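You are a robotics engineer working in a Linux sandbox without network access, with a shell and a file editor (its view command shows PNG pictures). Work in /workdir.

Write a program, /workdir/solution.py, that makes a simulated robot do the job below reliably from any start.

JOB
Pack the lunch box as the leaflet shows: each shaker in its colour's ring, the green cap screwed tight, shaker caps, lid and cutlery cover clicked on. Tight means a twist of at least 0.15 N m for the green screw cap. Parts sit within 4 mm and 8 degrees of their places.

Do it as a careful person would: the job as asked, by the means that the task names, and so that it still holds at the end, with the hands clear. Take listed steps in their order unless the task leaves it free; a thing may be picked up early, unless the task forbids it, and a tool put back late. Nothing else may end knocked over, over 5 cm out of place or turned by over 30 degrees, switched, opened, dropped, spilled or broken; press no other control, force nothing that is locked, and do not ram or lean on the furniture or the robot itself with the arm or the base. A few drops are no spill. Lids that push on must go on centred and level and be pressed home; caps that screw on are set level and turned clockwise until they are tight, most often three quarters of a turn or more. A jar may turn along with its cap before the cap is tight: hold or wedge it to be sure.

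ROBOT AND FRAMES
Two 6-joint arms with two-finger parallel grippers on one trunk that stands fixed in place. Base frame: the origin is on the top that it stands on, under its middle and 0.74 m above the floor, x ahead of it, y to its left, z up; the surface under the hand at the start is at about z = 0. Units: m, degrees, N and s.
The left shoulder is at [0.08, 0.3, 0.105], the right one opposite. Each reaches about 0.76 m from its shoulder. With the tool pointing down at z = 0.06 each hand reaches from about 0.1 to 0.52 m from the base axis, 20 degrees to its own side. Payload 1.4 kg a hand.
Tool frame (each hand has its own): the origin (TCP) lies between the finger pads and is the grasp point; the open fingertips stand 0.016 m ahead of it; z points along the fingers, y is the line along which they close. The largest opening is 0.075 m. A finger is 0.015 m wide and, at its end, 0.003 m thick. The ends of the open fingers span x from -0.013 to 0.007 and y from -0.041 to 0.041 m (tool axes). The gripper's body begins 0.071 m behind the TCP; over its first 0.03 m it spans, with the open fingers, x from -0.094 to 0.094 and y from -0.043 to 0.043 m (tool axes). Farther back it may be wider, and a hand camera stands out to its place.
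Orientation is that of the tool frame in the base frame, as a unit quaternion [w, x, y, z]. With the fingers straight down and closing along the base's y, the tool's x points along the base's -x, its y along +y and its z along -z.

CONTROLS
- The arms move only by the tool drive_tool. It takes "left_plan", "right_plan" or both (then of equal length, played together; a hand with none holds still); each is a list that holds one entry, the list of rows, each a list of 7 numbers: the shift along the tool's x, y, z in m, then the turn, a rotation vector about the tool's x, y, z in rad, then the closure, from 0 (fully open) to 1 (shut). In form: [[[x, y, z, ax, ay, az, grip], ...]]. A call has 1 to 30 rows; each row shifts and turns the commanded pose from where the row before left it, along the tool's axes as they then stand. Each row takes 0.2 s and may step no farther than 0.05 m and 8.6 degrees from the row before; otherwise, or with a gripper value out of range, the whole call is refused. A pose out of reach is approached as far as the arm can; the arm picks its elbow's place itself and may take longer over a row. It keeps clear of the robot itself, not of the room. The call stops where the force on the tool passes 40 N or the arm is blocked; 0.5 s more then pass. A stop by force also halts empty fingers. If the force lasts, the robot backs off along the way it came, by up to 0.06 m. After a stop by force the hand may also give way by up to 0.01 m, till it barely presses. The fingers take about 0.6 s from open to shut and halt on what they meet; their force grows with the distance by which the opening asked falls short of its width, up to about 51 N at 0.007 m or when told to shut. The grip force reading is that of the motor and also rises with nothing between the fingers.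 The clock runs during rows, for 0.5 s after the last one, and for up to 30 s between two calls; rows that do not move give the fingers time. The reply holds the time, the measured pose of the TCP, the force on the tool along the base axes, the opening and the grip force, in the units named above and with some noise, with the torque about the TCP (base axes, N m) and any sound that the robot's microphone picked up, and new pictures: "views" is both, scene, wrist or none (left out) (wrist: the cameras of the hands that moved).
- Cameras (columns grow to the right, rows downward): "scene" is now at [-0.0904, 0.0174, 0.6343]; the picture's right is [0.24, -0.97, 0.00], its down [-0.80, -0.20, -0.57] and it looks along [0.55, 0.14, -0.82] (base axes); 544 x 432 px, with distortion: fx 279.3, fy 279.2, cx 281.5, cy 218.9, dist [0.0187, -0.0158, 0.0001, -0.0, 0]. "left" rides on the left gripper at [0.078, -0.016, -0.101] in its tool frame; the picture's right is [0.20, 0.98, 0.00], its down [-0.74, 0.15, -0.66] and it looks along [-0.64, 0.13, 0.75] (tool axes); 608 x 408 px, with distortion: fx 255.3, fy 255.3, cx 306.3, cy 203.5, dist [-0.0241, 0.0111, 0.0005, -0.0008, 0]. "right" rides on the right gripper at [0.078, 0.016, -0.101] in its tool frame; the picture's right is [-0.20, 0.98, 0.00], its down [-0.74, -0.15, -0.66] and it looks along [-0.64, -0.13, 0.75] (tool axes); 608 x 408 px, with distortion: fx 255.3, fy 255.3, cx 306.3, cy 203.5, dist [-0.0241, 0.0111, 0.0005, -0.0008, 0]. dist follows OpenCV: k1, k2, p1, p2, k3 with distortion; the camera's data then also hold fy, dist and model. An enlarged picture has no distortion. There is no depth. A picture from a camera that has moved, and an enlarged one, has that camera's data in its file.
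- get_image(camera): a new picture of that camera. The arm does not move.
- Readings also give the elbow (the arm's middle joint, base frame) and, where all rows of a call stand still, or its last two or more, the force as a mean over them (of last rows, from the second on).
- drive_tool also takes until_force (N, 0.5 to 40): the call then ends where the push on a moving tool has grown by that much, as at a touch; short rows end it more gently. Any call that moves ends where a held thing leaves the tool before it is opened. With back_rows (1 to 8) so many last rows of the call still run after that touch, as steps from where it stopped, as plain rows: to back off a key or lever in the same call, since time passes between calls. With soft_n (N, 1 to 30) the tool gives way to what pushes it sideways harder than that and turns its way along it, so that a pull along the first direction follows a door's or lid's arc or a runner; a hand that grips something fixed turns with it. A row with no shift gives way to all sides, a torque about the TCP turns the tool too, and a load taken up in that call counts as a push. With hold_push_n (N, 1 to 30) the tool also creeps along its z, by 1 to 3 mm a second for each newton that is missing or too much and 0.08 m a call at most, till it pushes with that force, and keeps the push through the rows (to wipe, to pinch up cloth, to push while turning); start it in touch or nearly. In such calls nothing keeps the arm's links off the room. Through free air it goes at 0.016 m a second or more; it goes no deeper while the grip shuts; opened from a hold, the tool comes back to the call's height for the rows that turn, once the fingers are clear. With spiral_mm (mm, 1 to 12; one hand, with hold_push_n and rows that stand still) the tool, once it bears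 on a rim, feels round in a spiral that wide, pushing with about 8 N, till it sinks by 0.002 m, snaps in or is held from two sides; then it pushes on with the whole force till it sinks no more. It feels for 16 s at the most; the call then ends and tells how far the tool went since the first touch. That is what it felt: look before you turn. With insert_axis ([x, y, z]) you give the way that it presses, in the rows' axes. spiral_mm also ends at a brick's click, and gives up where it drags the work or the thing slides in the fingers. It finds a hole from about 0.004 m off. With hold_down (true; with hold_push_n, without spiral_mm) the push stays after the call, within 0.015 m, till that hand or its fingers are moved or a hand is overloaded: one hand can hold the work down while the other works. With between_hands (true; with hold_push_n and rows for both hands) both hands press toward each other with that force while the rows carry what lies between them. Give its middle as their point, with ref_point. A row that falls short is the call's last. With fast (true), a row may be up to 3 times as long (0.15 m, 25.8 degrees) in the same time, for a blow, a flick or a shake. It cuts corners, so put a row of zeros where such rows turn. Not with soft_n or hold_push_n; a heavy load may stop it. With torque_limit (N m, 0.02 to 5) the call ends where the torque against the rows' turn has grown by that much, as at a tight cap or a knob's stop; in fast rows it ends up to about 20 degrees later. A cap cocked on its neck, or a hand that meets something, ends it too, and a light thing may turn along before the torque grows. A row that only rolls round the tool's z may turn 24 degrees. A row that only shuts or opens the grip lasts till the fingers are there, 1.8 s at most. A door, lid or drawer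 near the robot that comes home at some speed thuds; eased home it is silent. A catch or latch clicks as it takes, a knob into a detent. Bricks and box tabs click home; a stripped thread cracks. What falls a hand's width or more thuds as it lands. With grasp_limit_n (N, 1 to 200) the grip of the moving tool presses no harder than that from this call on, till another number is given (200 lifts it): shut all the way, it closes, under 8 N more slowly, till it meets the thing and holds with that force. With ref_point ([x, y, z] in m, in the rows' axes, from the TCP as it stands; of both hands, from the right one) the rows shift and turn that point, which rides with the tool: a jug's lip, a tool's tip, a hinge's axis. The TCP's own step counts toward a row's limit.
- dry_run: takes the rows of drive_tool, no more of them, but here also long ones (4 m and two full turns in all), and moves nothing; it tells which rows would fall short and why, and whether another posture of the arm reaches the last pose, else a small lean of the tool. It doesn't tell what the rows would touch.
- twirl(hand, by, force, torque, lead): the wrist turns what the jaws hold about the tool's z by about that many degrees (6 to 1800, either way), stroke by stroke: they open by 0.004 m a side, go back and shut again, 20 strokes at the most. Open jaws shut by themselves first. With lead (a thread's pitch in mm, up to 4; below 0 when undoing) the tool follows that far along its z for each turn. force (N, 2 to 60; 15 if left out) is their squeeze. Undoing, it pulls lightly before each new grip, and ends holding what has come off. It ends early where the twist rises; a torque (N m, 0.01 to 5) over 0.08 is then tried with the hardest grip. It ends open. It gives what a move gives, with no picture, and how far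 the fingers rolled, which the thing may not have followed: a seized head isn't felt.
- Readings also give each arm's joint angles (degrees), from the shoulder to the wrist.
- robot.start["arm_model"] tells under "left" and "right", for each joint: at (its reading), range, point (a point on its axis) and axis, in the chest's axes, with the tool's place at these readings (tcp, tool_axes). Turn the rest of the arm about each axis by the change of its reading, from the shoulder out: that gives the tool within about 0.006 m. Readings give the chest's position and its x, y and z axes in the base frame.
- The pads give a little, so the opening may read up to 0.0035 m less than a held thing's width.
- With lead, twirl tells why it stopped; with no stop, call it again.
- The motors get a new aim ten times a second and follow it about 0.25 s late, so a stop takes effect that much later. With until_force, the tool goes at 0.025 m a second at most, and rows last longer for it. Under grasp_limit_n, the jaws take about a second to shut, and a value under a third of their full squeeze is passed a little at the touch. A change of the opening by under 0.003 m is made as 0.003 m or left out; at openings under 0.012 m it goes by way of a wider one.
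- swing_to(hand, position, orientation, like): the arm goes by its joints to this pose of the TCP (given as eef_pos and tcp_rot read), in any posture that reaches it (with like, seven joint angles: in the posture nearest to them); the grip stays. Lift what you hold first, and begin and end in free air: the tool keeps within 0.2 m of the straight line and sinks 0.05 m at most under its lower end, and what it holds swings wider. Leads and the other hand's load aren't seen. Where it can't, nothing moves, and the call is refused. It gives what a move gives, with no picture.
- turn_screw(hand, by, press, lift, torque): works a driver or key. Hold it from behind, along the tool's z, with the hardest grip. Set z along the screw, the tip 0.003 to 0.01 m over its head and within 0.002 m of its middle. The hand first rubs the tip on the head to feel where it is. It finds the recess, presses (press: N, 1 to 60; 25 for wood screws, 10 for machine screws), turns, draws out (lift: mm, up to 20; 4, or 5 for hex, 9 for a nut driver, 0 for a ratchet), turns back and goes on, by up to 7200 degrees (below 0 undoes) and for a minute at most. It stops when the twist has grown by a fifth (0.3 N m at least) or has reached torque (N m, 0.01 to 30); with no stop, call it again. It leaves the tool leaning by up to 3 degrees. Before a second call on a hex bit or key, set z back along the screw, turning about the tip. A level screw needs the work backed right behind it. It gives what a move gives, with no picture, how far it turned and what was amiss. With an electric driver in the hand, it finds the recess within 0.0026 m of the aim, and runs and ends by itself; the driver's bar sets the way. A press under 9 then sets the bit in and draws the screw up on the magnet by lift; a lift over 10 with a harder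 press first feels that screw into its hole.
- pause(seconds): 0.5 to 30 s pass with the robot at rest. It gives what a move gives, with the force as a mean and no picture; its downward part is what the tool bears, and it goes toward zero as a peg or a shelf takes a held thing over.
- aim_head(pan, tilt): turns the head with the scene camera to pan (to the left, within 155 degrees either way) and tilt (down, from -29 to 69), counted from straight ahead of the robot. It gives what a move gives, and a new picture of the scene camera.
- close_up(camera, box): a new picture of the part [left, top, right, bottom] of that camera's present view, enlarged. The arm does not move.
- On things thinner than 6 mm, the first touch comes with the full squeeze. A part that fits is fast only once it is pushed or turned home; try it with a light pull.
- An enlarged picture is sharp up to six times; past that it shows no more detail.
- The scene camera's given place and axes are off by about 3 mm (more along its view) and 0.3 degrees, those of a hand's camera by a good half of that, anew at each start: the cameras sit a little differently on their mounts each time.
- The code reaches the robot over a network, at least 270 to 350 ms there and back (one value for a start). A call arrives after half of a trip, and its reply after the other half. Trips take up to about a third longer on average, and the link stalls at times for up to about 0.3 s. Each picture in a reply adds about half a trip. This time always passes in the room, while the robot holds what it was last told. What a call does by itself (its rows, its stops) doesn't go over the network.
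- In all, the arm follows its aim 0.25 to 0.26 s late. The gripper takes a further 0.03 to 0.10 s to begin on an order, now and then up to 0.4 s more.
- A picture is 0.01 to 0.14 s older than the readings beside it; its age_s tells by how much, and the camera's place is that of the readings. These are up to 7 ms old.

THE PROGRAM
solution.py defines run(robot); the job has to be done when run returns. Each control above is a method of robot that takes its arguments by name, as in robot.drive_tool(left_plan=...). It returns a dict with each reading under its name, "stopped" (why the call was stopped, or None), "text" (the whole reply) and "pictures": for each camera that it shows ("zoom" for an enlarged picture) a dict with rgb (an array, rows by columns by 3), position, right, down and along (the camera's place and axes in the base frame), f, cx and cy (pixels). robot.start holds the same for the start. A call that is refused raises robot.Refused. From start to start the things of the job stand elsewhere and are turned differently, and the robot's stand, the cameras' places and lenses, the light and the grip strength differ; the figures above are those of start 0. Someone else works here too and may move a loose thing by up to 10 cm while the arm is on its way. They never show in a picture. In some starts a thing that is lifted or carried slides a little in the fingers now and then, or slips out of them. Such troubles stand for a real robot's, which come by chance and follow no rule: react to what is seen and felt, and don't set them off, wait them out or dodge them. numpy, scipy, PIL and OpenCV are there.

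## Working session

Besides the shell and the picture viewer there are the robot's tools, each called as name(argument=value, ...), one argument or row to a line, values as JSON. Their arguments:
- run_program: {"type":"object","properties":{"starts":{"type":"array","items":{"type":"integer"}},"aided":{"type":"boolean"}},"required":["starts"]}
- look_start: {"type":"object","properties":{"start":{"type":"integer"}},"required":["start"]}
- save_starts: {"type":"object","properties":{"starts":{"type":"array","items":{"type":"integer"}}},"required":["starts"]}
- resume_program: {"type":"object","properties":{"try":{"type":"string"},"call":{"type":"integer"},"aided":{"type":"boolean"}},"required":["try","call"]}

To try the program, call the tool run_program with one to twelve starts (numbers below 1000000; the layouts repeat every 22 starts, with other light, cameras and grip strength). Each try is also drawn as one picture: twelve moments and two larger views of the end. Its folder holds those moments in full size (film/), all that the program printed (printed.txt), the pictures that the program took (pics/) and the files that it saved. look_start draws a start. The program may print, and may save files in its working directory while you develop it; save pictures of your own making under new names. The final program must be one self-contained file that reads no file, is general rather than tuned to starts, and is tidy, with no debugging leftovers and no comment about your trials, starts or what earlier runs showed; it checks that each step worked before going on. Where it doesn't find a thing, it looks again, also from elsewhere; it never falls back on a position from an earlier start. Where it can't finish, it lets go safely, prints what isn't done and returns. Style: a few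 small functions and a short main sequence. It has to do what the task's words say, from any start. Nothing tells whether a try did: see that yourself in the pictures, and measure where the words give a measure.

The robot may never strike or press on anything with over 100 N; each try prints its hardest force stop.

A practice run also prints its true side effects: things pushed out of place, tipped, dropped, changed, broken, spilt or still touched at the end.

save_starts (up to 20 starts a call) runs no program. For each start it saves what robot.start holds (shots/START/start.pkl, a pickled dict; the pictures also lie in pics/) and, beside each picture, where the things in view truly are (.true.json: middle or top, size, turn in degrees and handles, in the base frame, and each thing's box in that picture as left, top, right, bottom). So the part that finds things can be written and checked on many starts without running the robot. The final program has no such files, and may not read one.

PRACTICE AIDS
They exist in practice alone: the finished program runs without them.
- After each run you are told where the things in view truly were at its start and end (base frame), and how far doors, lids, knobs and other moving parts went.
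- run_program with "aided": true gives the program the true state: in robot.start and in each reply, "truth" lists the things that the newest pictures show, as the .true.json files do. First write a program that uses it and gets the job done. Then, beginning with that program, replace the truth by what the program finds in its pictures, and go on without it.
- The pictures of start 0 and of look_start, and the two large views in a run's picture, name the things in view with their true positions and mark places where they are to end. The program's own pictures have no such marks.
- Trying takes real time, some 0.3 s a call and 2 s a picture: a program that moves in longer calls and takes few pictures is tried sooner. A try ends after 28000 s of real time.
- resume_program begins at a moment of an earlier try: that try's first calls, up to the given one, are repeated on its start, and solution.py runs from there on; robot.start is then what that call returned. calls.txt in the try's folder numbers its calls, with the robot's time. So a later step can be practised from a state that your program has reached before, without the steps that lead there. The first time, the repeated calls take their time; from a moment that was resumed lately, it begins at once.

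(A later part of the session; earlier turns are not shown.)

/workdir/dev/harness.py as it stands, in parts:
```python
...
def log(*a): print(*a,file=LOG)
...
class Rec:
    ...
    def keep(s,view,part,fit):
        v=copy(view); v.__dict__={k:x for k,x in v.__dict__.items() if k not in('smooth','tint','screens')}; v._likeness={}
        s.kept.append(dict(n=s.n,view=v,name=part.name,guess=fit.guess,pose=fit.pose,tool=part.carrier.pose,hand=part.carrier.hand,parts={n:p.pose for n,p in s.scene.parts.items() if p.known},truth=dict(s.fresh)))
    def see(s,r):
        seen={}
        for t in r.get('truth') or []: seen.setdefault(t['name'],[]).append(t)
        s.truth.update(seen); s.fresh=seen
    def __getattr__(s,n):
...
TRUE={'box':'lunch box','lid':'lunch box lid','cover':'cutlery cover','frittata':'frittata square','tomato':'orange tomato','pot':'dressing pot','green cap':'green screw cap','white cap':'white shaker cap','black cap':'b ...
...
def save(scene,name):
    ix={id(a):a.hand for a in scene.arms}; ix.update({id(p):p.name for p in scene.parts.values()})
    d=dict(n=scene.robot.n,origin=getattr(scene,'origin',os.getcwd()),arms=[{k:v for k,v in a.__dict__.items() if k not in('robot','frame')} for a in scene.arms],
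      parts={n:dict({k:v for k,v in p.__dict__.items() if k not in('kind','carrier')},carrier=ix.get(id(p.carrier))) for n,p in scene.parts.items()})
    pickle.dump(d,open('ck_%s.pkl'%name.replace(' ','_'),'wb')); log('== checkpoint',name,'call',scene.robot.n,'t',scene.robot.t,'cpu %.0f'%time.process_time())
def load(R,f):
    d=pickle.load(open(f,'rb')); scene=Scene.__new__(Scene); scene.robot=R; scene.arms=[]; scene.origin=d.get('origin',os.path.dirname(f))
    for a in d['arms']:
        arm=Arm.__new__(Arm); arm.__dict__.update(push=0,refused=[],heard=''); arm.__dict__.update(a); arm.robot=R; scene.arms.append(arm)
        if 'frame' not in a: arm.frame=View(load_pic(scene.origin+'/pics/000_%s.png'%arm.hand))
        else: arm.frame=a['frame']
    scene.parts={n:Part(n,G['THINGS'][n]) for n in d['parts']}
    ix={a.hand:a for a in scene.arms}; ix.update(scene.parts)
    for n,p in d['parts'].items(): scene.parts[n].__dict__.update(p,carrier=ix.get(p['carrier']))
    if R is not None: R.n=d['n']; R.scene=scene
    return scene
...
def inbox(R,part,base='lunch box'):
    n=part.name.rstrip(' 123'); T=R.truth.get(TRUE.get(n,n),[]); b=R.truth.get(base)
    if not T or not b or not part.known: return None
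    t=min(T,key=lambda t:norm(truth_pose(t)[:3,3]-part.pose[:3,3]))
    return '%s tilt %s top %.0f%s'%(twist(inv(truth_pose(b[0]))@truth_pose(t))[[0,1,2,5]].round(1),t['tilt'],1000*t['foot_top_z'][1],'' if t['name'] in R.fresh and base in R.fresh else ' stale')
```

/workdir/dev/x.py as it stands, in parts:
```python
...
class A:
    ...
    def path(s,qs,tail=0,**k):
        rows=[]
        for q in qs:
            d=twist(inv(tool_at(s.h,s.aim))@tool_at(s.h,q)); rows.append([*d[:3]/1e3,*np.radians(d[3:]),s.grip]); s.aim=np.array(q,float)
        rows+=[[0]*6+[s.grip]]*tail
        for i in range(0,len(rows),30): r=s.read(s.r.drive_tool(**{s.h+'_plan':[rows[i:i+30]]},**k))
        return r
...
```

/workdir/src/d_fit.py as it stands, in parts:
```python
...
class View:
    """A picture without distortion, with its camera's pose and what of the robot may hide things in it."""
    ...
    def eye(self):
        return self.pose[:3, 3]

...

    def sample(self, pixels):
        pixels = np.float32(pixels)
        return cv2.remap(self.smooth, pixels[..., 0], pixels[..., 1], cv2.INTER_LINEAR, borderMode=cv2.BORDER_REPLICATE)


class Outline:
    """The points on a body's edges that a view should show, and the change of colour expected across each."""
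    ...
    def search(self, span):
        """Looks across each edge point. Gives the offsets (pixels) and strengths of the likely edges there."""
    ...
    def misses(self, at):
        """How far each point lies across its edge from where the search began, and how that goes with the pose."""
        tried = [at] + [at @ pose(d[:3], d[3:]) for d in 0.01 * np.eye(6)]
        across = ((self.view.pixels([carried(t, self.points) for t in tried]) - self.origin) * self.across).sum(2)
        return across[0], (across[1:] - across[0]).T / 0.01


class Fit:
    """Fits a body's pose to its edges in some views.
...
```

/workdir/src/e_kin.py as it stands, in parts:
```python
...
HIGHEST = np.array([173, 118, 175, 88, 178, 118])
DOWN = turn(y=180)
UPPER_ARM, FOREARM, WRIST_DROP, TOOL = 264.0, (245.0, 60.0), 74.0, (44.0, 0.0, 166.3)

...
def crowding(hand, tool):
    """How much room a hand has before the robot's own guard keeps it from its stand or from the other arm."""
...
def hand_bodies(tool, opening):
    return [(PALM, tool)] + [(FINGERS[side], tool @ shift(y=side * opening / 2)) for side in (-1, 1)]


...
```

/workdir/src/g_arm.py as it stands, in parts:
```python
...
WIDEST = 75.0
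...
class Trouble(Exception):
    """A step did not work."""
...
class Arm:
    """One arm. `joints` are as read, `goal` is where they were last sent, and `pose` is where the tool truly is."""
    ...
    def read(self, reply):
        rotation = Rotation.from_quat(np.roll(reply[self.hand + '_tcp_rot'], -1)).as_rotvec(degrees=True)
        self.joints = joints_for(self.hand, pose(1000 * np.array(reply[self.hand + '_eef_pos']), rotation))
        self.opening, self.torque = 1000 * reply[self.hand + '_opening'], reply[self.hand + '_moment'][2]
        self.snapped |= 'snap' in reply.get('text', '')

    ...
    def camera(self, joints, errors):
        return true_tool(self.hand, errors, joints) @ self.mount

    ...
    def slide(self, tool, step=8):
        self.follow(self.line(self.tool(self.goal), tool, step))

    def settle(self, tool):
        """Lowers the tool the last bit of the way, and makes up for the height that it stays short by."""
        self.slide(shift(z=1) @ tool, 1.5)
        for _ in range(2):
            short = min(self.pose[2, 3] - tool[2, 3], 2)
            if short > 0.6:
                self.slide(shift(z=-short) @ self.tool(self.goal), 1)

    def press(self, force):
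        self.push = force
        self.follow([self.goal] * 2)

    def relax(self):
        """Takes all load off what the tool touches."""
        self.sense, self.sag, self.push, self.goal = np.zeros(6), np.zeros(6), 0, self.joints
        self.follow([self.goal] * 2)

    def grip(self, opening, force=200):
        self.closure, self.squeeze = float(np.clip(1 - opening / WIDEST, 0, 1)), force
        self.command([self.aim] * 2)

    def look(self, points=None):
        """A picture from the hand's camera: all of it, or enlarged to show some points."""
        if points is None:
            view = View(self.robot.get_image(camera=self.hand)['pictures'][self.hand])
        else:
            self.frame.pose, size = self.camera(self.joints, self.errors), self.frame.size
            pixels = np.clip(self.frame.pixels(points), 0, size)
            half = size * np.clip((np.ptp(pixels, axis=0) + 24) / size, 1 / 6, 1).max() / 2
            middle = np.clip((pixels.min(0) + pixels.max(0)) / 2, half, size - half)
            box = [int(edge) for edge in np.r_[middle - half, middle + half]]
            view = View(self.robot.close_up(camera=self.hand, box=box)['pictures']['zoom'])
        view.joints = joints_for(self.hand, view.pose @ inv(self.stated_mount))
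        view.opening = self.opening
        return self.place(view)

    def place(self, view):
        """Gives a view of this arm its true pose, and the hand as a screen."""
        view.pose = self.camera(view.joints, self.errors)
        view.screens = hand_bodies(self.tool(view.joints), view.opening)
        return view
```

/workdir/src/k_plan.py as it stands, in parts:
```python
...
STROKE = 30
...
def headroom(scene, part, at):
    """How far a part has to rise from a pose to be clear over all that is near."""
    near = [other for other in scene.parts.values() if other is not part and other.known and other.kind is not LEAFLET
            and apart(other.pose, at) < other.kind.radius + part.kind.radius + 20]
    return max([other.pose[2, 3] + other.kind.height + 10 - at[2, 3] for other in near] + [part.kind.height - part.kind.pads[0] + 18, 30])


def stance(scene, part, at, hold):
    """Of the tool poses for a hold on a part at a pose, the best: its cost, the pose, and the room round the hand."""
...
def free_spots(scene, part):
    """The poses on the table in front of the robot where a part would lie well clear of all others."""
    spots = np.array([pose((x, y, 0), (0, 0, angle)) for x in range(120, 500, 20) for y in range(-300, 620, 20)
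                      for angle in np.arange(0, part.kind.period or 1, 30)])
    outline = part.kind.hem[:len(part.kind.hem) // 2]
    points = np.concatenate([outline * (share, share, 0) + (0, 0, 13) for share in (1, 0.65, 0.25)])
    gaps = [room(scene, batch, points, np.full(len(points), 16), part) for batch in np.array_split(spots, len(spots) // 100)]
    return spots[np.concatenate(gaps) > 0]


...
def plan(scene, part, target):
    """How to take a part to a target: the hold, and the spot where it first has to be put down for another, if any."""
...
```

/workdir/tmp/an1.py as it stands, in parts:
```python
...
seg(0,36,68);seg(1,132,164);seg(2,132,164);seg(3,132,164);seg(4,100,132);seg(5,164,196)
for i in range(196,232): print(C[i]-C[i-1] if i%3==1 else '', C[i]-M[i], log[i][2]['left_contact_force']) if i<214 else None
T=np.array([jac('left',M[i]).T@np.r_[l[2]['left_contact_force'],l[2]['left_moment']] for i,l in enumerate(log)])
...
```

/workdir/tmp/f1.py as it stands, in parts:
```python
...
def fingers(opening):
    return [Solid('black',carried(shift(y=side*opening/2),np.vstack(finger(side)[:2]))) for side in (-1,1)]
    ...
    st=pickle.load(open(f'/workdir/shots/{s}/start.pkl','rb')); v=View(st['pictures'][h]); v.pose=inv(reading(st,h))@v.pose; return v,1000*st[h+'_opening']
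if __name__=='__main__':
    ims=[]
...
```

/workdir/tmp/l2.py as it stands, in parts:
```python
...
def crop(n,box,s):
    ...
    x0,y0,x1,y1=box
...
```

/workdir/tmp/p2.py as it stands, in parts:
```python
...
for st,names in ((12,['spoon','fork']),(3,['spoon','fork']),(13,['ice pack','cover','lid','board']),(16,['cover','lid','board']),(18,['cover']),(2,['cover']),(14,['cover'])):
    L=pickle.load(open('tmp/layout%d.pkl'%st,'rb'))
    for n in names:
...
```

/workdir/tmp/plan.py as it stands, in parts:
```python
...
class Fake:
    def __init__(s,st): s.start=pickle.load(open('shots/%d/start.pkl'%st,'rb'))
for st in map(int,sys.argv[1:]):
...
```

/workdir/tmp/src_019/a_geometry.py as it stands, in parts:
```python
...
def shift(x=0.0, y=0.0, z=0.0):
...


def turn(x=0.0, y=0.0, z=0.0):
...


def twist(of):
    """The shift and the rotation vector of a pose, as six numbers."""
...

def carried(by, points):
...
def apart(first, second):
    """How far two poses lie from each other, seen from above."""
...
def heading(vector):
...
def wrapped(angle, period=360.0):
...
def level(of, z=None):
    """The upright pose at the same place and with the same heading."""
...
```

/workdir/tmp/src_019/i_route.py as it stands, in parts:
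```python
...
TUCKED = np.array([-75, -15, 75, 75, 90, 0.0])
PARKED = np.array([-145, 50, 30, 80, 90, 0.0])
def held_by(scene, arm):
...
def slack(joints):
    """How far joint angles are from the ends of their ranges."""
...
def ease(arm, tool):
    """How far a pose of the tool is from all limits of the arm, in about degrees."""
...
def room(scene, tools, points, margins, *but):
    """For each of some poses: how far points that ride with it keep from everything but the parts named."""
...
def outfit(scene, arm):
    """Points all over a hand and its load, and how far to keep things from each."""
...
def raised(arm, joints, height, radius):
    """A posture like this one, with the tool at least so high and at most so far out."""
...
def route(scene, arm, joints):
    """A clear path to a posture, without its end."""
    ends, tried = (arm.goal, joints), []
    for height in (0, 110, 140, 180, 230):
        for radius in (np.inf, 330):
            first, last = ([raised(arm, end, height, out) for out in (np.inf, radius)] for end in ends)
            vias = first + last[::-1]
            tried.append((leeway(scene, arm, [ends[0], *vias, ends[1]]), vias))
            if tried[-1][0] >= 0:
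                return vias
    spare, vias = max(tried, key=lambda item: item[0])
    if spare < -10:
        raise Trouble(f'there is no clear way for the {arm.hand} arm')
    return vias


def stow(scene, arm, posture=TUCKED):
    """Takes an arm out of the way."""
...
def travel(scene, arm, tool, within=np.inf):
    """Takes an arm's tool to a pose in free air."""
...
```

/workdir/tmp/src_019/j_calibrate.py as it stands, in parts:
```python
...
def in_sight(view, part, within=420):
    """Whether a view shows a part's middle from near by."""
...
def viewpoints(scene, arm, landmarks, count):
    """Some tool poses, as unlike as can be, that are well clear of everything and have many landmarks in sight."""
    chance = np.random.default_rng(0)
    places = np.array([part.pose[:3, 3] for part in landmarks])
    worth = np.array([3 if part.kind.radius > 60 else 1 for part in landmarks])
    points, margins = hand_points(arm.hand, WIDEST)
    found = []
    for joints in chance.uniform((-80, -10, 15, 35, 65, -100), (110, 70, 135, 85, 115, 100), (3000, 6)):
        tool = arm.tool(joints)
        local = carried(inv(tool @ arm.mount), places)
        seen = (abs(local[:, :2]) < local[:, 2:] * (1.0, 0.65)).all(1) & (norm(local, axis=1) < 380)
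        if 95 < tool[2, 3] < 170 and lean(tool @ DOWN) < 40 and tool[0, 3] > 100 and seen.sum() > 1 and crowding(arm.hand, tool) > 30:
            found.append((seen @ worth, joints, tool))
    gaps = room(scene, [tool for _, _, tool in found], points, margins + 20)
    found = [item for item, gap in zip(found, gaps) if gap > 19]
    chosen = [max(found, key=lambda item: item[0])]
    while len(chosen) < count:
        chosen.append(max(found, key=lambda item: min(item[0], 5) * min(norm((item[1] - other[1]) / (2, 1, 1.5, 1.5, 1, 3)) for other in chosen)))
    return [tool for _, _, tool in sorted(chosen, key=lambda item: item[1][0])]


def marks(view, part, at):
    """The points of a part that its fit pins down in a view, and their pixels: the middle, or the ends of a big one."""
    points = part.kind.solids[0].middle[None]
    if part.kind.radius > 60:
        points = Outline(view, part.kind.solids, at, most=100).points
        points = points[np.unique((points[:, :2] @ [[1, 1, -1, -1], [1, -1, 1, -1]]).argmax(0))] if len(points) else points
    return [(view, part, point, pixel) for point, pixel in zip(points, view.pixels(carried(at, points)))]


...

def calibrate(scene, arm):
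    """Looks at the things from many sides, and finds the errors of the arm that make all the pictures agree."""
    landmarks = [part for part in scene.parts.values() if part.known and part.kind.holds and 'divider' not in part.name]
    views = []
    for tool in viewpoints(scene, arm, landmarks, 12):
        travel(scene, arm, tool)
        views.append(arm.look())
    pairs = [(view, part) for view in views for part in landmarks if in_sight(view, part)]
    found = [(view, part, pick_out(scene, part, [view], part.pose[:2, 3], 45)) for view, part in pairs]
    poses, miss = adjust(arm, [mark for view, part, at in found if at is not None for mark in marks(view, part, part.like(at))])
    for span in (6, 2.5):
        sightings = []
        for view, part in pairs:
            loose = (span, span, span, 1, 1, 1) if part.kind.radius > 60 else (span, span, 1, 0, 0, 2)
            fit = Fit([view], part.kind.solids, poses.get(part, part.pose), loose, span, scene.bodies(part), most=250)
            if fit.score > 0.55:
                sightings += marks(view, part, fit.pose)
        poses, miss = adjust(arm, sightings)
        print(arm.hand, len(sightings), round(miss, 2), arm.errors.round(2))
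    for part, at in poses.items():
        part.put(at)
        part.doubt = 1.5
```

```bash
cd /workdir; python3 - <<'EOF'
def sub(f,a,b,n=1):
    s=open('src/'+f).read(); assert s.count(a)>=1,(f,a); open('src/'+f,'w').write(s.replace(a,b) if n==0 else s.replace(a,b,n))
sub('d_fit.py','''    def sample(self, pixels):''','''    def crop(self, points):
        """The box in the picture to enlarge for these points."""
        pixels = np.clip(self.pixels(points), 0, self.size)
        half = self.size * np.clip((np.ptp(pixels, axis=0) + 24) / self.size, 1 / 6, 1).max() / 2
        middle = np.clip((pixels.min(0) + pixels.max(0)) / 2, half, self.size - half)
        return [int(edge) for edge in np.r_[middle - half, middle + half]]

    def sample(self, pixels):''')
sub('g_arm.py','''            self.frame.pose, size = self.camera(self.joints, self.errors), self.frame.size
            pixels = np.clip(self.frame.pixels(points), 0, size)
            half = size * np.clip((np.ptp(pixels, axis=0) + 24) / size, 1 / 6, 1).max() / 2
            middle = np.clip((pixels.min(0) + pixels.max(0)) / 2, half, size - half)
            box = [int(edge) for edge in np.r_[middle - half, middle + half]]
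            view = View(self.robot.close_up(camera=self.hand, box=box)['pictures']['zoom'])
''','''            self.frame.pose = self.camera(self.joints, self.errors)
            view = View(self.robot.close_up(camera=self.hand, box=self.frame.crop(points))['pictures']['zoom'])
''')
sub('j_calibrate.py',"and tool[0, 3] > 100 and seen.sum() > 1 and crowding(arm.hand, tool) > 30:","and scene.beyond(tool[:3, 3]) < 30 and seen.sum() > 1 and crowding(arm.hand, tool) > 30:")
sub('j_calibrate.py',"""def calibrate(scene, arm):""",'''def find_fingers(arm, views):
    """Finds where the camera sits on the hand, from the open fingertips in its pictures."""
    views = [copy(view) for view in views]
    for view in views:
        view.pose, view.screens = arm.stated_mount, []
    fit = Fit(views, FINGERTIPS, np.eye(4), (2, 2, 2.5, 0, 0, 0), 5, most=300)
    print(arm.hand, 'fingers', round(fit.score, 2), twist(fit.pose)[:3].round(1))
    arm.mount = inv(fit.pose) @ arm.stated_mount


def calibrate(scene, arm):''')
sub('j_calibrate.py',"""    pairs = [(view, part) for view in views for""","""    find_fingers(arm, views[::2])
    pairs = [(view, part) for view in map(arm.place, views) for""")
sub('i_route.py',"""    for height in (0, 110, 140, 180, 230):
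        for radius in (np.inf, 330):
            first, last = ([raised(arm, end, height, out) for out in (np.inf, radius)] for end in ends)""","""    hang = outfit(scene, arm)[0][:, 2].max()
    for height in (0, 60, 85, 115, 160, 210)[apart(*map(arm.tool, ends)) > 100:]:
        for radius in (np.inf, 330):
            first, last = ([raised(arm, end, height + hang, out) for out in (np.inf, radius)] for end in ends)""")
sub('i_route.py',"[apart(*map(arm.tool, ends)) > 100:]","[int(apart(*map(arm.tool, ends)) > 100):]")
EOF
cat > src/h_scene.py <<'EOF'
# ---------------------------------------------------------------- the scene

class Part:
    """A thing in the room. It rides on its carrier, a part or an arm, if it has one.

    `doubt` is how far off its place may be; one that is `adrift` has been lost and may lie on anything."""

    def __init__(self, name, kind):
        self.name, self.kind, self.carrier, self.offset = name, kind, None, shift(z=kind.foot)
        self.found, self.adrift, self.doubt = False, False, 7.0
        self.hold, self.origin, self.failures = None, None, []

    @property
    def root(self):
        return self.carrier.root if isinstance(self.carrier, Part) else self

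    @property
    def known(self):
        return self.root.found

    @property
    def pose(self):
        return self.offset if self.carrier is None else self.carrier.pose @ self.offset

    @property
    def body(self):
        return self.kind.solids, self.pose

    @property
    def hem(self):
        return carried(self.pose, self.kind.hem)

    def put(self, at, carrier=None):
        self.found, self.carrier, self.offset = True, carrier, at if carrier is None else inv(carrier.pose) @ at

    def lose(self, z=None):
        self.put(level(self.pose, z))
        self.found, self.adrift, self.doubt = False, True, 7.0

    def like(self, at):
        """Of the poses that look the same as this one, the one nearest to the part's present heading."""
        off = heading(at[:, 0]) - heading(self.pose[:, 0])
        return at @ turn(z=(wrapped(off, self.kind.period) if self.kind.period else 0) - off)

    def covers(self, point):
        local = carried(inv(self.pose), point)
        return any((solid.planes[0] @ np.r_[local, 1]).max() < 4 for solid in self.kind.solids)


class Scene:
    """The robot and what it knows of the things round it."""

    def __init__(self, robot):
        self.robot = robot
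        self.arms = [Arm(robot, hand) for hand in SIDE]
        self.parts = {name: Part(name, kind) for name, kind in THINGS.items()}
        self.done, self.borders, self.home = set(), None, None

    def __getitem__(self, name):
        return self.parts[name]

    def bodies(self, *but):
        return [part.body for part in self.parts.values() if part.known and part not in but]

    def loose(self):
        """The things of the job that lie by themselves."""
        return [part for part in self.parts.values() if part.kind.holds and part.carrier is None]

    def stake_out(self):
        """Takes the stretch of table that the things of the job lie on as the one to work in."""
        self.borders = ConvexHull(np.concatenate([part.hem[:, :2] for part in self.loose() if part.known])).equations

    def beyond(self, points):
        return (points[..., :2] @ self.borders[:, :2].T + self.borders[:, 2]).max(-1)


def pick_out(scene, part, views, around=(250, 0), radius=1000):
    """Where some pictures show a part lying, apart from look-alikes that are known; None if they don't."""
    colour = part.kind.solids[0].colour
    rivals = [other for other in scene.parts.values() if other is not part and other.known and other.kind.solids[0].colour == colour]
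    for merit, at in search(views, part.kind, part.pose[2, 3], np.array(around), radius, min(len(rivals), 2) + 1):
        if merit > part.kind.merit and not any(rival.covers(at[:3, 3] + (0, 0, 6)) for rival in rivals):
            return part.like(at)


def head_view(scene, pan, crops):
    """Enlarged pictures from the head at this pan. `crops` gives their boxes for the whole picture."""
    whole = View(scene.robot.aim_head(pan=pan, tilt=58)['pictures']['scene'])
    views = [View(scene.robot.close_up(camera='scene', box=box)['pictures']['zoom']) for box in crops(whole)]
    for view in views:
        view.screens = [body for arm in scene.arms for body in arm.bodies()]
    return views


def halves(view):
    boxes = (np.tile(view.centre, 2) + view.focal[0] * np.array([-0.35, y - 0.28, 0.35, y + 0.28]) for y in (-0.24, 0.24))
    return [[int(edge) for edge in box] for box in boxes]


def survey(scene, parts):
    """Looks the table over from the head for these parts."""
    views = [view for pan in (70, 42, 14, -14, -42, -70) for view in head_view(scene, pan, halves)]
    arms, leaflet = views[0].screens, scene['leaflet']
    for part in parts:
        for view in views:
            view.screens = arms + [leaflet.body] * leaflet.known
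        if part.name == 'rack':
            for _, at in search(views, RACKED, 0, np.zeros(2), 1200)[:1]:
                part.put(at)
                scene['long divider'].put(at @ shift(0, 22, 6))
                scene['short divider'].put(at @ shift(0, -22, 6))
        elif part.name == 'rest':
            if scene['fork'].known:
                part.put(level(scene['fork'].pose, 0) @ shift(y=26.5))
        elif not part.known and (at := pick_out(scene, part, views)) is not None:
            part.put(at)
EOF
python3 - <<'EOF'
s=open('/workdir/src/j_calibrate.py').read()
s=s.replace("marks(view, part, part.like(at))","marks(view, part, at)")
open('/workdir/src/j_calibrate.py','w').write(s)
s=open('/workdir/src/k_plan.py').read()
s=s.replace('''    """The poses on the table in front of the robot where a part would lie well clear of all others."""
    spots = np.array([pose((x, y, 0), (0, 0, angle)) for x in range(120, 500, 20) for y in range(-300, 620, 20)
                      for angle in np.arange(0, part.kind.period or 1, 30)])
    outline = part.kind.hem[:len(part.kind.hem) // 2]
''','''    """The poses on the table where a part would lie well clear of all others."""
    spots = np.array([pose((x, y, 0), (0, 0, angle)) for x in range(100, 520, 20) for y in range(-460, 720, 20)
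                      for angle in np.arange(0, part.kind.period or 1, 30)])
    outline = part.kind.hem[:len(part.kind.hem) // 2]
    spots = spots[[scene.beyond(carried(spot, outline)).max() < 20 for spot in spots]]
''')
open('/workdir/src/k_plan.py','w').write(s)
EOF
cat > src/l_moves.py <<'EOF'
# ---------------------------------------------------------------- keeping track of things

def refit(scene, part, view, loose, span, pivot=None):
    return Fit([view], part.kind.solids, part.pose, loose, span, scene.bodies(part), pivot, 1500 if part.kind.radius > 70 else 500)


def freedom(part, sideways):
    """How far a part that lies by itself may be from where it is thought to be."""
    height = 10 if part.adrift else 2.5 if part.kind.soft else 1.2
    tilt = 0 if not part.kind.period else 4 if part.adrift or part.kind is FRITTATA else 0.3
    return sideways, sideways, height, tilt, tilt, 3 if part.kind.period else 0


def locate(scene, part, view):
    """Finds a part in a picture, where it was or else round about, and first what it rides on. Gives how far it was off."""
    expected, root = part.pose, part.root
    fit = refit(scene, root, view, freedom(root, 2 * root.doubt), 2 + 2 * root.doubt)
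    if fit.score < 0.65:
        at = pick_out(scene, root, [view], root.pose[:2, 3], 140)
        print('  search', root.name, round(fit.score, 2), fit.count, None if at is None else twist(inv(root.pose) @ at).round(1))
        if at is None:
            root.lose()
            raise Trouble(f'the {root.name} is not where it was')
        root.put(at)
        fit = refit(scene, root, view, freedom(root, 3), 4)
    root.put(fit.pose)
    root.doubt = 1.5
    print('  locate', root.name, round(fit.score, 2), fit.count, twist(inv(expected) @ part.pose).round(1))
    if part is not root:
        part.put(refit(scene, part, view, (0.5, 0.5, 0.3, 0, 0, 0), 2).pose, part.carrier)
    return norm((part.pose - expected)[:3, 3])


def keep_up(scene, view):
    """Follows the loose things in a picture that someone has moved."""
    for part in scene.loose():
        if part.known and not part.kind.thin and in_sight(view, part, 300):
            fit = refit(scene, part, view, freedom(part, 2 * part.doubt), 2 + 2 * part.doubt)
            if fit.score < 0.35 and fit.count > 25 and (at := pick_out(scene, part, [view], part.pose[:2, 3], 120)) is not None:
                print('  moved', part.name, round(fit.score, 2), twist(inv(part.pose) @ at).round(1))
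                part.put(at)
                part.doubt = 3


def check_hold(scene, part):
    """Finds how a part lies in the fingers."""
    arm, kind = part.carrier, part.kind
    view = arm.look(part.hem if kind.radius < 70 else None)
    tilts = (1, 2, 1) if kind.height > 20 or kind.period else (0, 0, 0)
    loose = (0, 0.8, 0, 0.5, 0, 0.5) if kind.thin else (2.5, 0.8, 0, 0, 0, 0) if kind is TOMATO else (2.5, 0.8, 2.5, *tilts)
    fit = refit(scene, part, view, loose, 5, arm.pose)
    if fit.score < 0.7:
        fit = max(fit, refit(scene, part, view, np.multiply(loose, (3, 1, 3, 1, 4, 1)), 12, arm.pose), key=lambda each: each.score)
    scene.robot.keep(view, part, fit)
    print('  in hand', part.name, round(fit.score, 2), fit.count, twist(inv(arm.pose) @ fit.pose @ inv(part.offset)).round(1))
    part.put(fit.pose, arm)


def blur(scene, arm, part, tool):
    """How loosely a picture taken with the tool at this pose would pin a part down."""
    view, held = copy(arm.frame), held_by(scene, arm)
    view.pose = tool @ arm.mount
    view.screens = hand_bodies(tool, arm.opening) + ([(held.kind.solids, tool @ held.offset)] if held else [])
    outline = Outline(view, part.kind.solids[:1], part.pose, most=150)
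    if outline.coloured.sum() < 15:
        return np.inf
    slope = outline.misses(part.pose)[1][outline.coloured]
    doubt = np.diag(inv(slope.T @ slope * min(20 / len(slope), 0.5) + np.diag([0.1, 0.1, 1, 5, 5, 1])))
    return np.sqrt(doubt[0] + doubt[1] + doubt[5] * np.radians(part.kind.radius) ** 2 * bool(part.kind.period))


def look_at(scene, arm, part, above):
    """A picture of a part from a pose over it, or from the best pose near by if that one shows it badly."""
    best, middle = (blur(scene, arm, part, above), above), level(above)
    print('  blur', part.name, round(best[0], 2))
    if best[0] > 1.2:
        attitudes = [inv(middle) @ above] + [turn(x=180)] * (not held_by(scene, arm))
        tools = [middle @ turn(z=spin) @ shift(*aside) @ attitude for attitude in attitudes for spin in (0, 40, -40, 80, -80)
                 for aside in product((0, -50, 60, 150), (0, 70, -70, 150, -150), (15, 70))]
        gaps = room(scene, tools, *outfit(scene, arm), held_by(scene, arm))
        options = [(blur(scene, arm, part, tool) + norm(twist(inv(above) @ tool)) / 500, tool)
                   for tool, gap in zip(tools, gaps) if gap > 10 and ease(arm, tool) > 3]
        best = min([best, *options], key=lambda option: option[0])
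        print('  side view', round(best[0], 2), twist(inv(middle) @ best[1] @ inv(above) @ middle).round())
    travel(scene, arm, best[1])
    view = arm.look()
    keep_up(scene, view)
    return view


def seek(scene):
    """Finds the things of the job that are missing: from the head, with the arms in two postures, then from the hands."""
    def missing():
        return [part for part in scene.loose() if not part.known]

    for posture in (PARKED, TUCKED):
        if missing():
            for arm in scene.arms:
                stow(scene, arm, posture)
            survey(scene, missing())
    for arm in scene.arms:
        for tool in viewpoints(scene, arm, [part for part in scene.parts.values() if part.known], 10) if missing() else ():
            if missing():
                travel(scene, arm, tool)
                view = arm.look()
                for part in missing():
                    if (at := pick_out(scene, part, [view], view.eye[:2], 400)) is not None:
                        part.put(at)
    if missing():
        raise Trouble('not found: ' + ', '.join(part.name for part in missing()))


# ---------------------------------------------------------------- picking up and putting down

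def poise(scene, part, at, hold):
    """The tool's pose for a hold on a part at a pose, the pose clear above that, and the room round the hand."""
    cost, tool, gap = stance(scene, part, at, hold)
    if cost > 100:
        raise Trouble(f'the {hold.arm.hand} hand cannot get there with the {part.name}')
    return tool, shift(z=headroom(scene, part, at)) @ tool, gap


def approach(scene, part, hold):
    """Brings the open hand over a part, following it if it has been moved. Gives the tool's pose for the grip."""
    arm, off = hold.arm, np.inf
    for _ in range(6):
        tool, above, gap = poise(scene, part, level(part.pose), hold)
        if off > 15:
            arm.closure = 1 - min(hold.width + 30, WIDEST) / WIDEST
            off = locate(scene, part, look_at(scene, arm, part, above))
            continue
        arm.closure = 1 - min(hold.width + 5 + np.clip(gap - 1, 1, 10), WIDEST) / WIDEST
        travel(scene, arm, above, 1.5)
        if part.kind.thin or blur(scene, arm, part, arm.pose) > 3:
            return tool
        before = level(part.pose)
        off = locate(scene, part, arm.look(part.hem if part.kind.radius < 70 else None))
        if off < 3:
            return level(part.pose) @ inv(before) @ tool
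    raise Trouble(f'the {part.name} does not keep its place')


def take(scene, part, hold):
    """Takes hold of a part where it lies."""
    arm = hold.arm
    part.failures.append((arm.hand, hold.tilt))
    tool = approach(scene, part, hold)
    arm.slide(shift(z=5) @ tool)
    arm.settle(tool)
    arm.grip(0, part.kind.force)
    print('  grasp', part.name, twist(inv(tool) @ arm.pose).round(1), 'opening', round(arm.opening, 1), hold.width)
    if not -4.5 < arm.opening - hold.width < (6 if part.kind is FRITTATA else 2.5) or arm.opening < 1.2:
        arm.grip(hold.width + 15)
        arm.slide(shift(z=headroom(scene, part, part.pose)) @ tool)
        raise Trouble(f'the fingers missed the {part.name}')
    part.failures.pop()
    miss, part.origin = inv(arm.pose) @ tool, level(part.pose)
    part.carrier, part.offset, part.hold, part.adrift = arm, shift(miss[0, 3], 0, miss[2, 3]) @ inv(hold.grasp), hold, False


def fetch(scene, part, hold):
    """Picks a part up and lifts it clear."""
    take(scene, part, hold)
    hold.arm.slide(shift(z=headroom(scene, part, part.pose)) @ hold.arm.tool(hold.arm.goal))


def let_go(scene, part, carrier=None):
    """Opens the fingers a little and draws them up."""
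    arm = part.carrier
    arm.relax()
    part.put(part.pose, carrier)
    arm.grip(part.hold.width + 5, part.kind.force)
    arm.slide(shift(z=headroom(scene, part, part.pose)) @ arm.tool(arm.goal))


def set_down(scene, part, spot):
    """Puts a held part down."""
    arm = part.carrier
    tool, above, _ = poise(scene, part, spot, part.hold)
    travel(scene, arm, above, 0.8 if part.kind.thin else np.inf)
    check_hold(scene, part)
    tool = tool @ inv(part.hold.grasp) @ inv(part.offset)
    arm.slide(shift(z=5) @ tool)
    arm.settle(tool)
    let_go(scene, part)
    part.put(level(part.pose, spot[2, 3]))
    part.doubt = 3


def free_hands(scene):
    """After trouble: puts back what a hand still holds, and gives up as lost what it doesn't hold any more."""
    for arm in scene.arms:
        if part := held_by(scene, arm):
            arm.grip(0, part.kind.force)
            if arm.opening > max(part.hold.width - 6, 1.2):
                set_down(scene, part, part.origin)
            else:
                part.lose(0)
                arm.grip(WIDEST)


# ---------------------------------------------------------------- fitting parts

def aim_at(scene, part, step):
    """Carries a part over its place and measures both. Gives the part's target, turned as suits the hand."""
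    arm, base = part.carrier, scene[step.base]
    for _ in range(3):
        tool, above, _ = poise(scene, part, base.pose @ step.offset, part.hold)
        offset = inv(base.pose) @ tool @ inv(part.hold.grasp)
        view = look_at(scene, arm, base.root, above)
        check_hold(scene, part)
        if locate(scene, base, view) < 15:
            return base.pose @ offset
    raise Trouble(f'the {base.name} does not keep its place')


def way_in(kind):
    """The poses, from its target, that a part goes through. A divider dips one end in and draws the box home by it."""
    if not kind.thin:
        return [shift(z=6)]
    dip = np.degrees(5 / kind.radius)
    return [pose((x, 0, z), (0, share * dip, 0)) for x, z, share in ((-3, 48, 1), (-3, 38.5, 1), (2.5, 38.5, 1), (2, 30, 1), (1, 20, 0.3), (0, 6, 0))]


def rest(part, target):
    return part.pose[2, 3] - target[2, 3] < 4


def seat(part, target):
    part.carrier.press(5)
    return rest(part, target)


def click(part, target):
    """Presses a part home, harder and harder, till it snaps."""
    arm = part.carrier
    for force in (5, 12, 18, 24, 30, 35):
        if arm.snapped or force > 5 and part.pose[2, 3] - target[2, 3] > 7:
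            break
        try:
            arm.press(force)
        except Trouble:
            break
        print('  press', force, twist(inv(target) @ part.pose).round(1))
    return arm.snapped


def screw(part, target):
    """Screws a cap on in short strokes, pressing so that its pot stays put, till the wrist feels that it is tight."""
    arm, torques = part.carrier, [0]
    arm.press(5)
    if part.pose[2, 3] - target[2, 3] > 7:
        return False
    grasp = inv(level(part.pose)) @ arm.pose
    for _ in range(16):
        arm.press(24)
        arm.slide(target @ turn(z=-STROKE) @ grasp, 4)
        torques.append(arm.torque)
        print('  turn', arm.torque, round(twist(arm.pose @ inv(arm.tool(arm.goal)))[5], 2), twist(inv(target) @ part.pose).round(1), arm.robot.last[arm.hand + '_contact_force'])
        if torques[-1] > 0.36 or min(torques[-2:]) > 0.25:
            return True
        arm.closure = 1 - (part.hold.width + 6) / WIDEST
        arm.relax()
        arm.slide(target @ turn(z=STROKE) @ grasp, 8)
        arm.grip(0, part.kind.force)
    return False


def insert(scene, part, step):
    """Lowers a held part into its place and makes it fast. Tries a little beside it where it catches on a rim."""
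    arm = part.carrier
    for nudge in ((0, 0), (0, 0), (2, 0), (-2, 0), (0, 2), (0, -2)):
        target = aim_at(scene, part, step) @ shift(*nudge)
        tools = [target @ offset @ inv(part.offset) for offset in (*way_in(part.kind), shift())]
        above = shift(z=max(target[2, 3] + headroom(scene, part, target) - (tools[0] @ part.offset)[2, 3], 0)) @ tools[0]
        travel(scene, arm, above, 0.8)
        arm.snapped = False
        for tool in tools[:-1]:
            arm.slide(tool, 3)
            print('    at', twist(inv(target) @ part.pose).round(1))
        arm.settle(tools[-1])
        print('  down', twist(inv(target) @ part.pose).round(1))
        if step.finish(part, target):
            return
        print('  caught', twist(inv(target) @ part.pose).round(1))
        arm.relax()
        arm.slide(above)
    part.failures.append((arm.hand, part.hold.tilt))
    raise Trouble(f'the {part.name} does not go into its place')


def verify(scene, step, view):
    """Measures where a part that has been put in lies, and counts it as loose again if that isn't its place."""
    part, base = scene[step.part], scene[step.base]
    tilt = 0 if part.kind is TOMATO else 2
    fit = refit(scene, part, view, (2.5, 2.5, 1, tilt, tilt, 4 if part.kind.period else 0), 6)
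    off = twist(inv(part.like(base.pose @ step.offset)) @ fit.pose)
    print('  verify', part.name, round(fit.score, 2), fit.count, off.round(1))
    if fit.count < 25:
        return
    if fit.score < 0.45 or norm(off[:3]) > 3.3 or norm(off[3:]) > 6.5:
        scene.done.discard(part.name)
        part.put(fit.pose)
        part.adrift = True
        raise Trouble(f'the {part.name} does not sit right')
    if step.finish is rest:
        part.put(fit.pose, base)
EOF
cat > src/m_job.py <<'EOF'
# ---------------------------------------------------------------- the job

# What goes where, in the leaflet's order: the part, its base, its pose on the base, and how it is made fast.
Step = namedtuple('Step', 'part base offset finish')
STEPS = [
    Step('long divider', 'box', shift(z=FLOOR), seat),
    Step('short divider', 'box', pose((0, 0, FLOOR), (0, 0, 90)), seat),
    Step('frittata 1', 'box', shift(-81.5, -ROW, FLOOR), rest),
    Step('frittata 2', 'box', shift(-30.5, -ROW, FLOOR), rest),
    Step('ice pack', 'box', shift(-55.75, ROW, FLOOR), rest),
    *(Step(f'tomato {k + 1}', 'box', shift(x, -ROW, FLOOR), rest) for k, x in enumerate(SEATS_X)),
    Step('pepper shaker', 'box', shift(PEPPER_X, ROW, FLOOR), seat),
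    Step('salt shaker', 'box', shift(SALT_X, ROW, FLOOR), seat),
    Step('pot', 'box', shift(POT_X, ROW, FLOOR), seat),
    Step('black cap', 'pepper shaker', shift(z=36), click),
    Step('white cap', 'salt shaker', shift(z=36), click),
    Step('green cap', 'pot', shift(z=34), screw),
    Step('lid', 'box', shift(z=34), click),
    Step('spoon', 'lid', shift(0, 13.3, 25), rest),
    Step('fork', 'lid', shift(0, -13.3, 25), rest),
    Step('cover', 'lid', shift(z=32.5), click),
]


def get_ready(scene):
    """Finds the things, and measures the arms' errors on them."""
    for arm in scene.arms:
        stow(scene, arm, PARKED)
    survey(scene, scene.parts.values())
    scene.stake_out()
    for arm in scene.arms:
        calibrate(scene, arm)


def inspect(scene, base):
    """Looks from the head whether all that has been put in a base is still in its place."""
    for arm in scene.arms:
        stow(scene, arm, PARKED)
    view, = head_view(scene, heading(base.pose[:, 3] - HEAD), lambda whole: [whole.crop(base.hem)])
    before, base.doubt = base.pose, 5
    if locate(scene, base, view) > 15:
        before, base.doubt = base.pose, 7
    try:
        for step in STEPS:
            if step.base == base.name and step.part in scene.done:
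                verify(scene, step, view)
    finally:
        base.put(before)


def pack(scene, step):
    """Takes one part to its place, by way of the table if it needs another hold."""
    part, base = scene[step.part], scene[step.base]
    if part.kind in (LID, COVER):
        inspect(scene, base)
    for _ in range(3):
        hold, spot = plan(scene, part, base.pose @ step.offset)
        fetch(scene, part, hold)
        if spot is None:
            break
        set_down(scene, part, spot)
    else:
        raise Trouble(f'the {part.name} needs too many holds')
    insert(scene, part, step)
    let_go(scene, part, base)
    part.put(part.like(base.pose @ step.offset), base)
    scene.done.add(part.name)
    if part.kind is LID:
        part.put(base.pose @ step.offset)
        base.put(base.pose, part)
    elif step.finish in (rest, seat):
        view = look_at(scene, hold.arm, part, hold.arm.tool(hold.arm.goal))
        locate(scene, base, view)
        verify(scene, step, view)


def work(scene):
    """Does the steps in their order, each again after trouble, till all are done or one has failed too often."""
    troubles = []
    while (step := next((step for step in STEPS if step.part not in scene.done), None)) and troubles.count(step.part) < 7:
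        print('---', step.part, '#', scene.robot.n)
        try:
            free_hands(scene)
            seek(scene)
            pack(scene, step)
            scene.robot.mark(scene, step)
        except Trouble as trouble:
            print('TROUBLE', trouble)
            troubles.append(step.part)


def finish(scene):
    """Empties the hands, takes them clear, and tells what is left."""
    for _ in range(3):
        try:
            free_hands(scene)
            for arm in scene.arms:
                stow(scene, arm)
            break
        except Trouble as trouble:
            print(trouble)
    left = [step.part for step in STEPS if step.part not in scene.done]
    print('Not done: ' + ', '.join(left) if left else 'The lunch box is packed.')


def run(robot):
    scene = Scene(robot)
    get_ready(scene)
    work(scene)
    finish(scene)
EOF
python3 - <<'EOF'
import sys; sys.path.insert(0,'/workdir/dev')
from lib import *
import glob
for f in sorted(glob.glob('runs/008_start1/pics/*scene.json'))[:7]:
    j=json.load(open(f)); print(np.round(j['position'],3),np.round(j['along'],2))
EOF
```

```text
[-0.1   0.03  0.63] [ 0.47  0.24 -0.85]
[-0.09 -0.04  0.64] [ 0.54 -0.3  -0.79]
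[-0.09 -0.    0.64] [ 0.62 -0.01 -0.79]
[-0.09  0.03  0.64] [ 0.55  0.28 -0.79]
[-0.12  0.06  0.64] [ 0.35  0.5  -0.79]
[-0.15  0.07  0.64] [ 0.08  0.61 -0.79]
[-0.08  0.03  0.66] [ 0.77  0.29 -0.57]
```

```bash
cd /workdir; python3 - <<'EOF'
def sub(f,a,b,n=1):
    s=open(f).read(); assert s.count(a)>=1,(f,a); open(f,'w').write(s.replace(a,b) if n==0 else s.replace(a,b,n))
sub('src/e_kin.py',"DOWN = turn(y=180)\n","DOWN, HEAD = turn(y=180), (-160, 0, 640, 1)\n")
sub('src/l_moves.py',"        part.adrift = True\n        raise","        part.adrift, part.doubt = True, 5\n        raise")
sub('dev/harness.py',"""if k not in('kind','carrier')},carrier=ix.get(id(p.carrier))) for n,p in scene.parts.items()})""","""if k not in('kind','carrier','hold')},carrier=ix.get(id(p.carrier))) for n,p in scene.parts.items()},
      scene={k:v for k,v in scene.__dict__.items() if k not in('robot','arms','parts')})""")
sub('dev/harness.py',"""scene.arms=[]; scene.origin""","""scene.arms=[]; scene.__dict__.update(d.get('scene',{})); scene.origin""")
sub('dev/harness.py',"""    def see(s,r):
        seen={}
        for t in r.get('truth') or []: seen.setdefault(t['name'],[]).append(t)
""","""    def mark(s,scene,step):
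        log('  TRUE',inbox(s,scene[step.part])); save(scene,step.part)
    def see(s,r):
        seen={}
        for t in r.get('truth') or []: seen.setdefault(t['name'],[]).append(t)
""")
EOF
cat > tmp/dry.py <<'EOF'
"""dry.py N...: runs the job's logic on a layout with perfect arms and sight."""
import sys; sys.path.insert(0,'/workdir/dev')
from lib import *
import lib,re
G=lib.__dict__
class Fake:
    n=0; last={'left_contact_force':0,'right_contact_force':0}
    def __init__(s,st): s.start=pickle.load(open('shots/%d/start.pkl'%st,'rb'))
    def mark(s,*a): pass
def layout(st):
    if os.path.exists('tmp/layout%d.pkl'%st): return pickle.load(open('tmp/layout%d.pkl'%st,'rb'))
    f=[f for f in sorted(glob.glob('runs/*_start%d/ck_calibrated.pkl'%st))][-1]
    return {n:p['offset'] for n,p in pickle.load(open(f,'rb'))['parts'].items()}
def follow(s,path):
    s.robot.n+=1; s.aim=s.goal=s.joints=path[-1]
    if slack(np.array(path)).min()<-1.5: out.append('!range %s'%np.array(path)[slack(np.array(path)).argmin()].round())
    if min(crowding(s.hand,s.tool(j)) for j in path)<-8: out.append('!crowd %.0f'%min(crowding(s.hand,s.tool(j)) for j in path))
    s.snapped|=s.push>15; s.torque=.4
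    if s.closure<1: s.opening=75*(1-s.closure)
def grip(s,opening,force=200):
    s.robot.n+=1; s.closure=1-opening/75; s.opening=opening or s.wanted
Arm.follow,Arm.grip=follow,grip
def look(s,points=None): s.robot.n+=1
Arm.look=look
_take=take
def take(scene,part,hold): hold.arm.wanted=hold.width; _take(scene,part,hold)
G.update(take=take,locate=lambda *a:0,keep_up=lambda *a:0,check_hold=lambda *a:0,verify=lambda *a:0,inspect=lambda *a:0,seek=lambda *a:0)
def pr(*a):
    t=' '.join(map(str,a))
    if a[0]=='plan': out.append('| %s %.0f %s%s%s'%(a[1].replace(' divider','D').replace('frittata ','F').replace('tomato ','T').replace(' shaker',''),a[2],a[3] and a[3][0][0],a[3] and a[3][1],'' if a[4] is None else '*'))
    elif a[0]=='TROUBLE' or 'Not done' in t or a[0]=='room': out.append('!!'+t)
    elif 'blur' in t and V: out.append('b%s'%a[2])
    elif 'side view' in t and V: out.append('>%s'%a[1])
G['print']=pr
V='-v' in sys.argv
def make(st):
    scene=Scene(Fake(st))
    for n,o in layout(st).items():
        if o is not None: scene[n].put(o)
    for a in scene.arms: a.goal=a.joints=a.aim=TUCKED.copy()
    scene.stake_out(); scene.home=scene['box'].pose
    return scene
if __name__=='__main__':
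  for st in [int(a) for a in sys.argv[1:] if a[0]!='-']:
    out=[]; scene=make(st); t=time.time()
    for s in STEPS:
        if not scene[s.part].known: out.append('?'+s.part); scene.done.add(s.part)
    b=scene['box'].pose
    while True:
        work(scene); left=[s for s in STEPS if s.part not in scene.done]
        if not left: break
        s=left[0]; scene[s.part].put(scene[s.base].pose@s.offset,scene[s.base]); scene.done.add(s.part); out.append('FAILED')
    finish(scene)
    o=[x for k,x in enumerate(out) if x not in out[max(0,k-3):k] or x[0] in 'b>']
    print(st,twist(b)[[0,1,5]].round(),'%.0fs'%(time.time()-t),scene.robot.n,'calls',' '.join(o))
EOF
(python3 tmp/dry.py -v 0 7 > tmp/d1.txt 2>&1 &  python3 tmp/dry.py -v 1 18 > tmp/d2.txt 2>&1; wait); cat tmp/d1.txt tmp/d2.txt
```

```text
0 [307. 247. -97.] 19s 363 calls ?frittata 2 | longD 1 l0 b2.38 >0.89 b1.67 >0.74 b2.69 >0.78 | shortD 1 l0 b1.62 >0.65 b0.91 b1.64 >0.65 | F1 4 l0 b0.54 b1.03 b0.58 | ice pack 11 l35 b0.58 b1.68 >1.06 b0.78 | T1 9 r35 b0.99 b2.23 >0.79 b0.94 | T2 5 r24 b0.85 b0.87 b0.81 | T3 6 l0 b0.57 b0.71 b0.55 | pepper 2 l0 b0.59 b1.07 b0.59 | salt 2 l-12 b0.51 b0.79 b0.51 | pot 10 r35 b0.63 b2.11 >0.86 b0.62 | black cap 3 r24 b0.78 b0.75 | white cap 0 l0 b0.54 b0.9 | green cap 1 l0 b0.49 b1.06 | lid 0 l0 b1.26 >0.69 binf >2.03 | spoon 24 l0 b0.76 b1.65 >0.64 b0.72 | fork 24 l0 b0.72 b1.26 >0.68 b0.72 | cover 9 l45 b0.91 b3.58 >0.86
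7 [302. 135. -91.] 24s 399 calls | longD 1 l12 b1.5 >0.82 b1.65 >0.72 b2.8 >0.64 | shortD 1 l12 b1.99 >0.63 b1.07 b2.02 >0.66 | F1 4 l0 b0.56 b1.03 b0.58 | F2 5 l12 b0.61 b0.96 b0.62 | ice pack 6 l12 b0.55 b0.75 b0.54 | T1 4 r24 b0.8 b1.98 >0.77 b0.81 | T2 7 r35 b0.98 b0.62 b0.94 | T3 8 r12 b0.71 b0.99 b0.69 | pepper 7 r12 b0.7 b0.75 b0.69 | salt 1 r12 b0.69 b0.7 b0.68 | pot 2 l0 b0.49 b1.14 b0.5 | black cap 1 r12 b0.68 b0.72 | white cap 9 r-12* b0.43 | white cap 0 l0 b0.55 b0.91 | green cap 1 l0 b0.5 b1.08 | lid 0 l0 b1.26 >0.68 binf >2.01 | spoon 24 l0 b0.57 b1.37 >0.65 b0.59 | fork 24 l0 b0.59 b1.8 >0.64 b0.59 | cover 6 l35 b0.81 b3.66 >0.84
1 [309. 271. -87.] 17s 381 calls | longD 1 l0 b2.14 >0.94 b1.52 >0.74 b2.66 >0.77 | shortD 1 l0 b1.56 >0.66 b0.91 b1.66 >0.65 | F1 10 l24 b0.67 b1.12 b0.67 | F2 4 l0 b0.58 b1.13 b0.58 | ice pack 4 l0 b0.51 b1.56 >0.86 b0.53 | T1 1 l0 b0.56 b1.38 >0.78 b0.55 | T2 19 l0 b0.56 b1.1 b0.55 | T3 13 l-12 b0.46 b0.81 b0.46 | pepper 2 l0 b0.6 b1.07 b0.59 | salt 1 l12 b0.69 b1.12 b0.68 | pot 2 l0 b0.48 b1.14 b0.5 | black cap 1 l0 b0.55 b1.12 | white cap 6 r35 b0.98 b0.75 | green cap 8 l-24 b0.33 b0.67 | lid 0 l0 b1.21 >0.74 binf >1.89 | spoon 24 l0 b0.76 b1.65 >0.64 b0.72 | fork 24 l0 b0.71 b1.26 >0.68 b0.71 | cover 10 l45 b1.96 >0.95 b2.75 >1.01
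18 [298. 198. -92.] 22s 380 calls | longD 1 l0 b2.14 >0.95 b1.67 >0.69 b1.21 >0.77 | shortD 1 l0 b1.01 b0.91 b1.62 >0.65 | F1 4 l0 b0.54 b1.02 b0.57 | F2 12 r0* b0.56 | F2 4 l0 b0.56 b1.23 >0.8 b0.57 | ice pack 9 l-12 b0.5 b0.68 b0.52 | T1 2 l0 b0.56 b1.37 >0.77 b0.55 | T2 2 r12 b0.69 b0.61 b0.69 | T3 8 r12 b0.71 b1.0 b0.69 | pepper 6 r12 b0.69 b0.75 b0.69 | salt 0 l0 b0.59 b1.03 b0.59 | pot 3 l12 b0.54 b1.51 >0.88 b0.55 | black cap 1 l0 b0.52 b0.91 | white cap 3 r24 b0.78 b0.68 | green cap 7 r35 b0.74 b2.22 >0.87 | lid 0 l0 b1.26 >0.67 binf >2.11 | spoon 24 l0 b0.75 b1.5 >0.63 b0.71 | fork 24 l0 b0.71 b1.28 >0.71 b0.71 !!TROUBLE no hand can get at the cover FAILED
```

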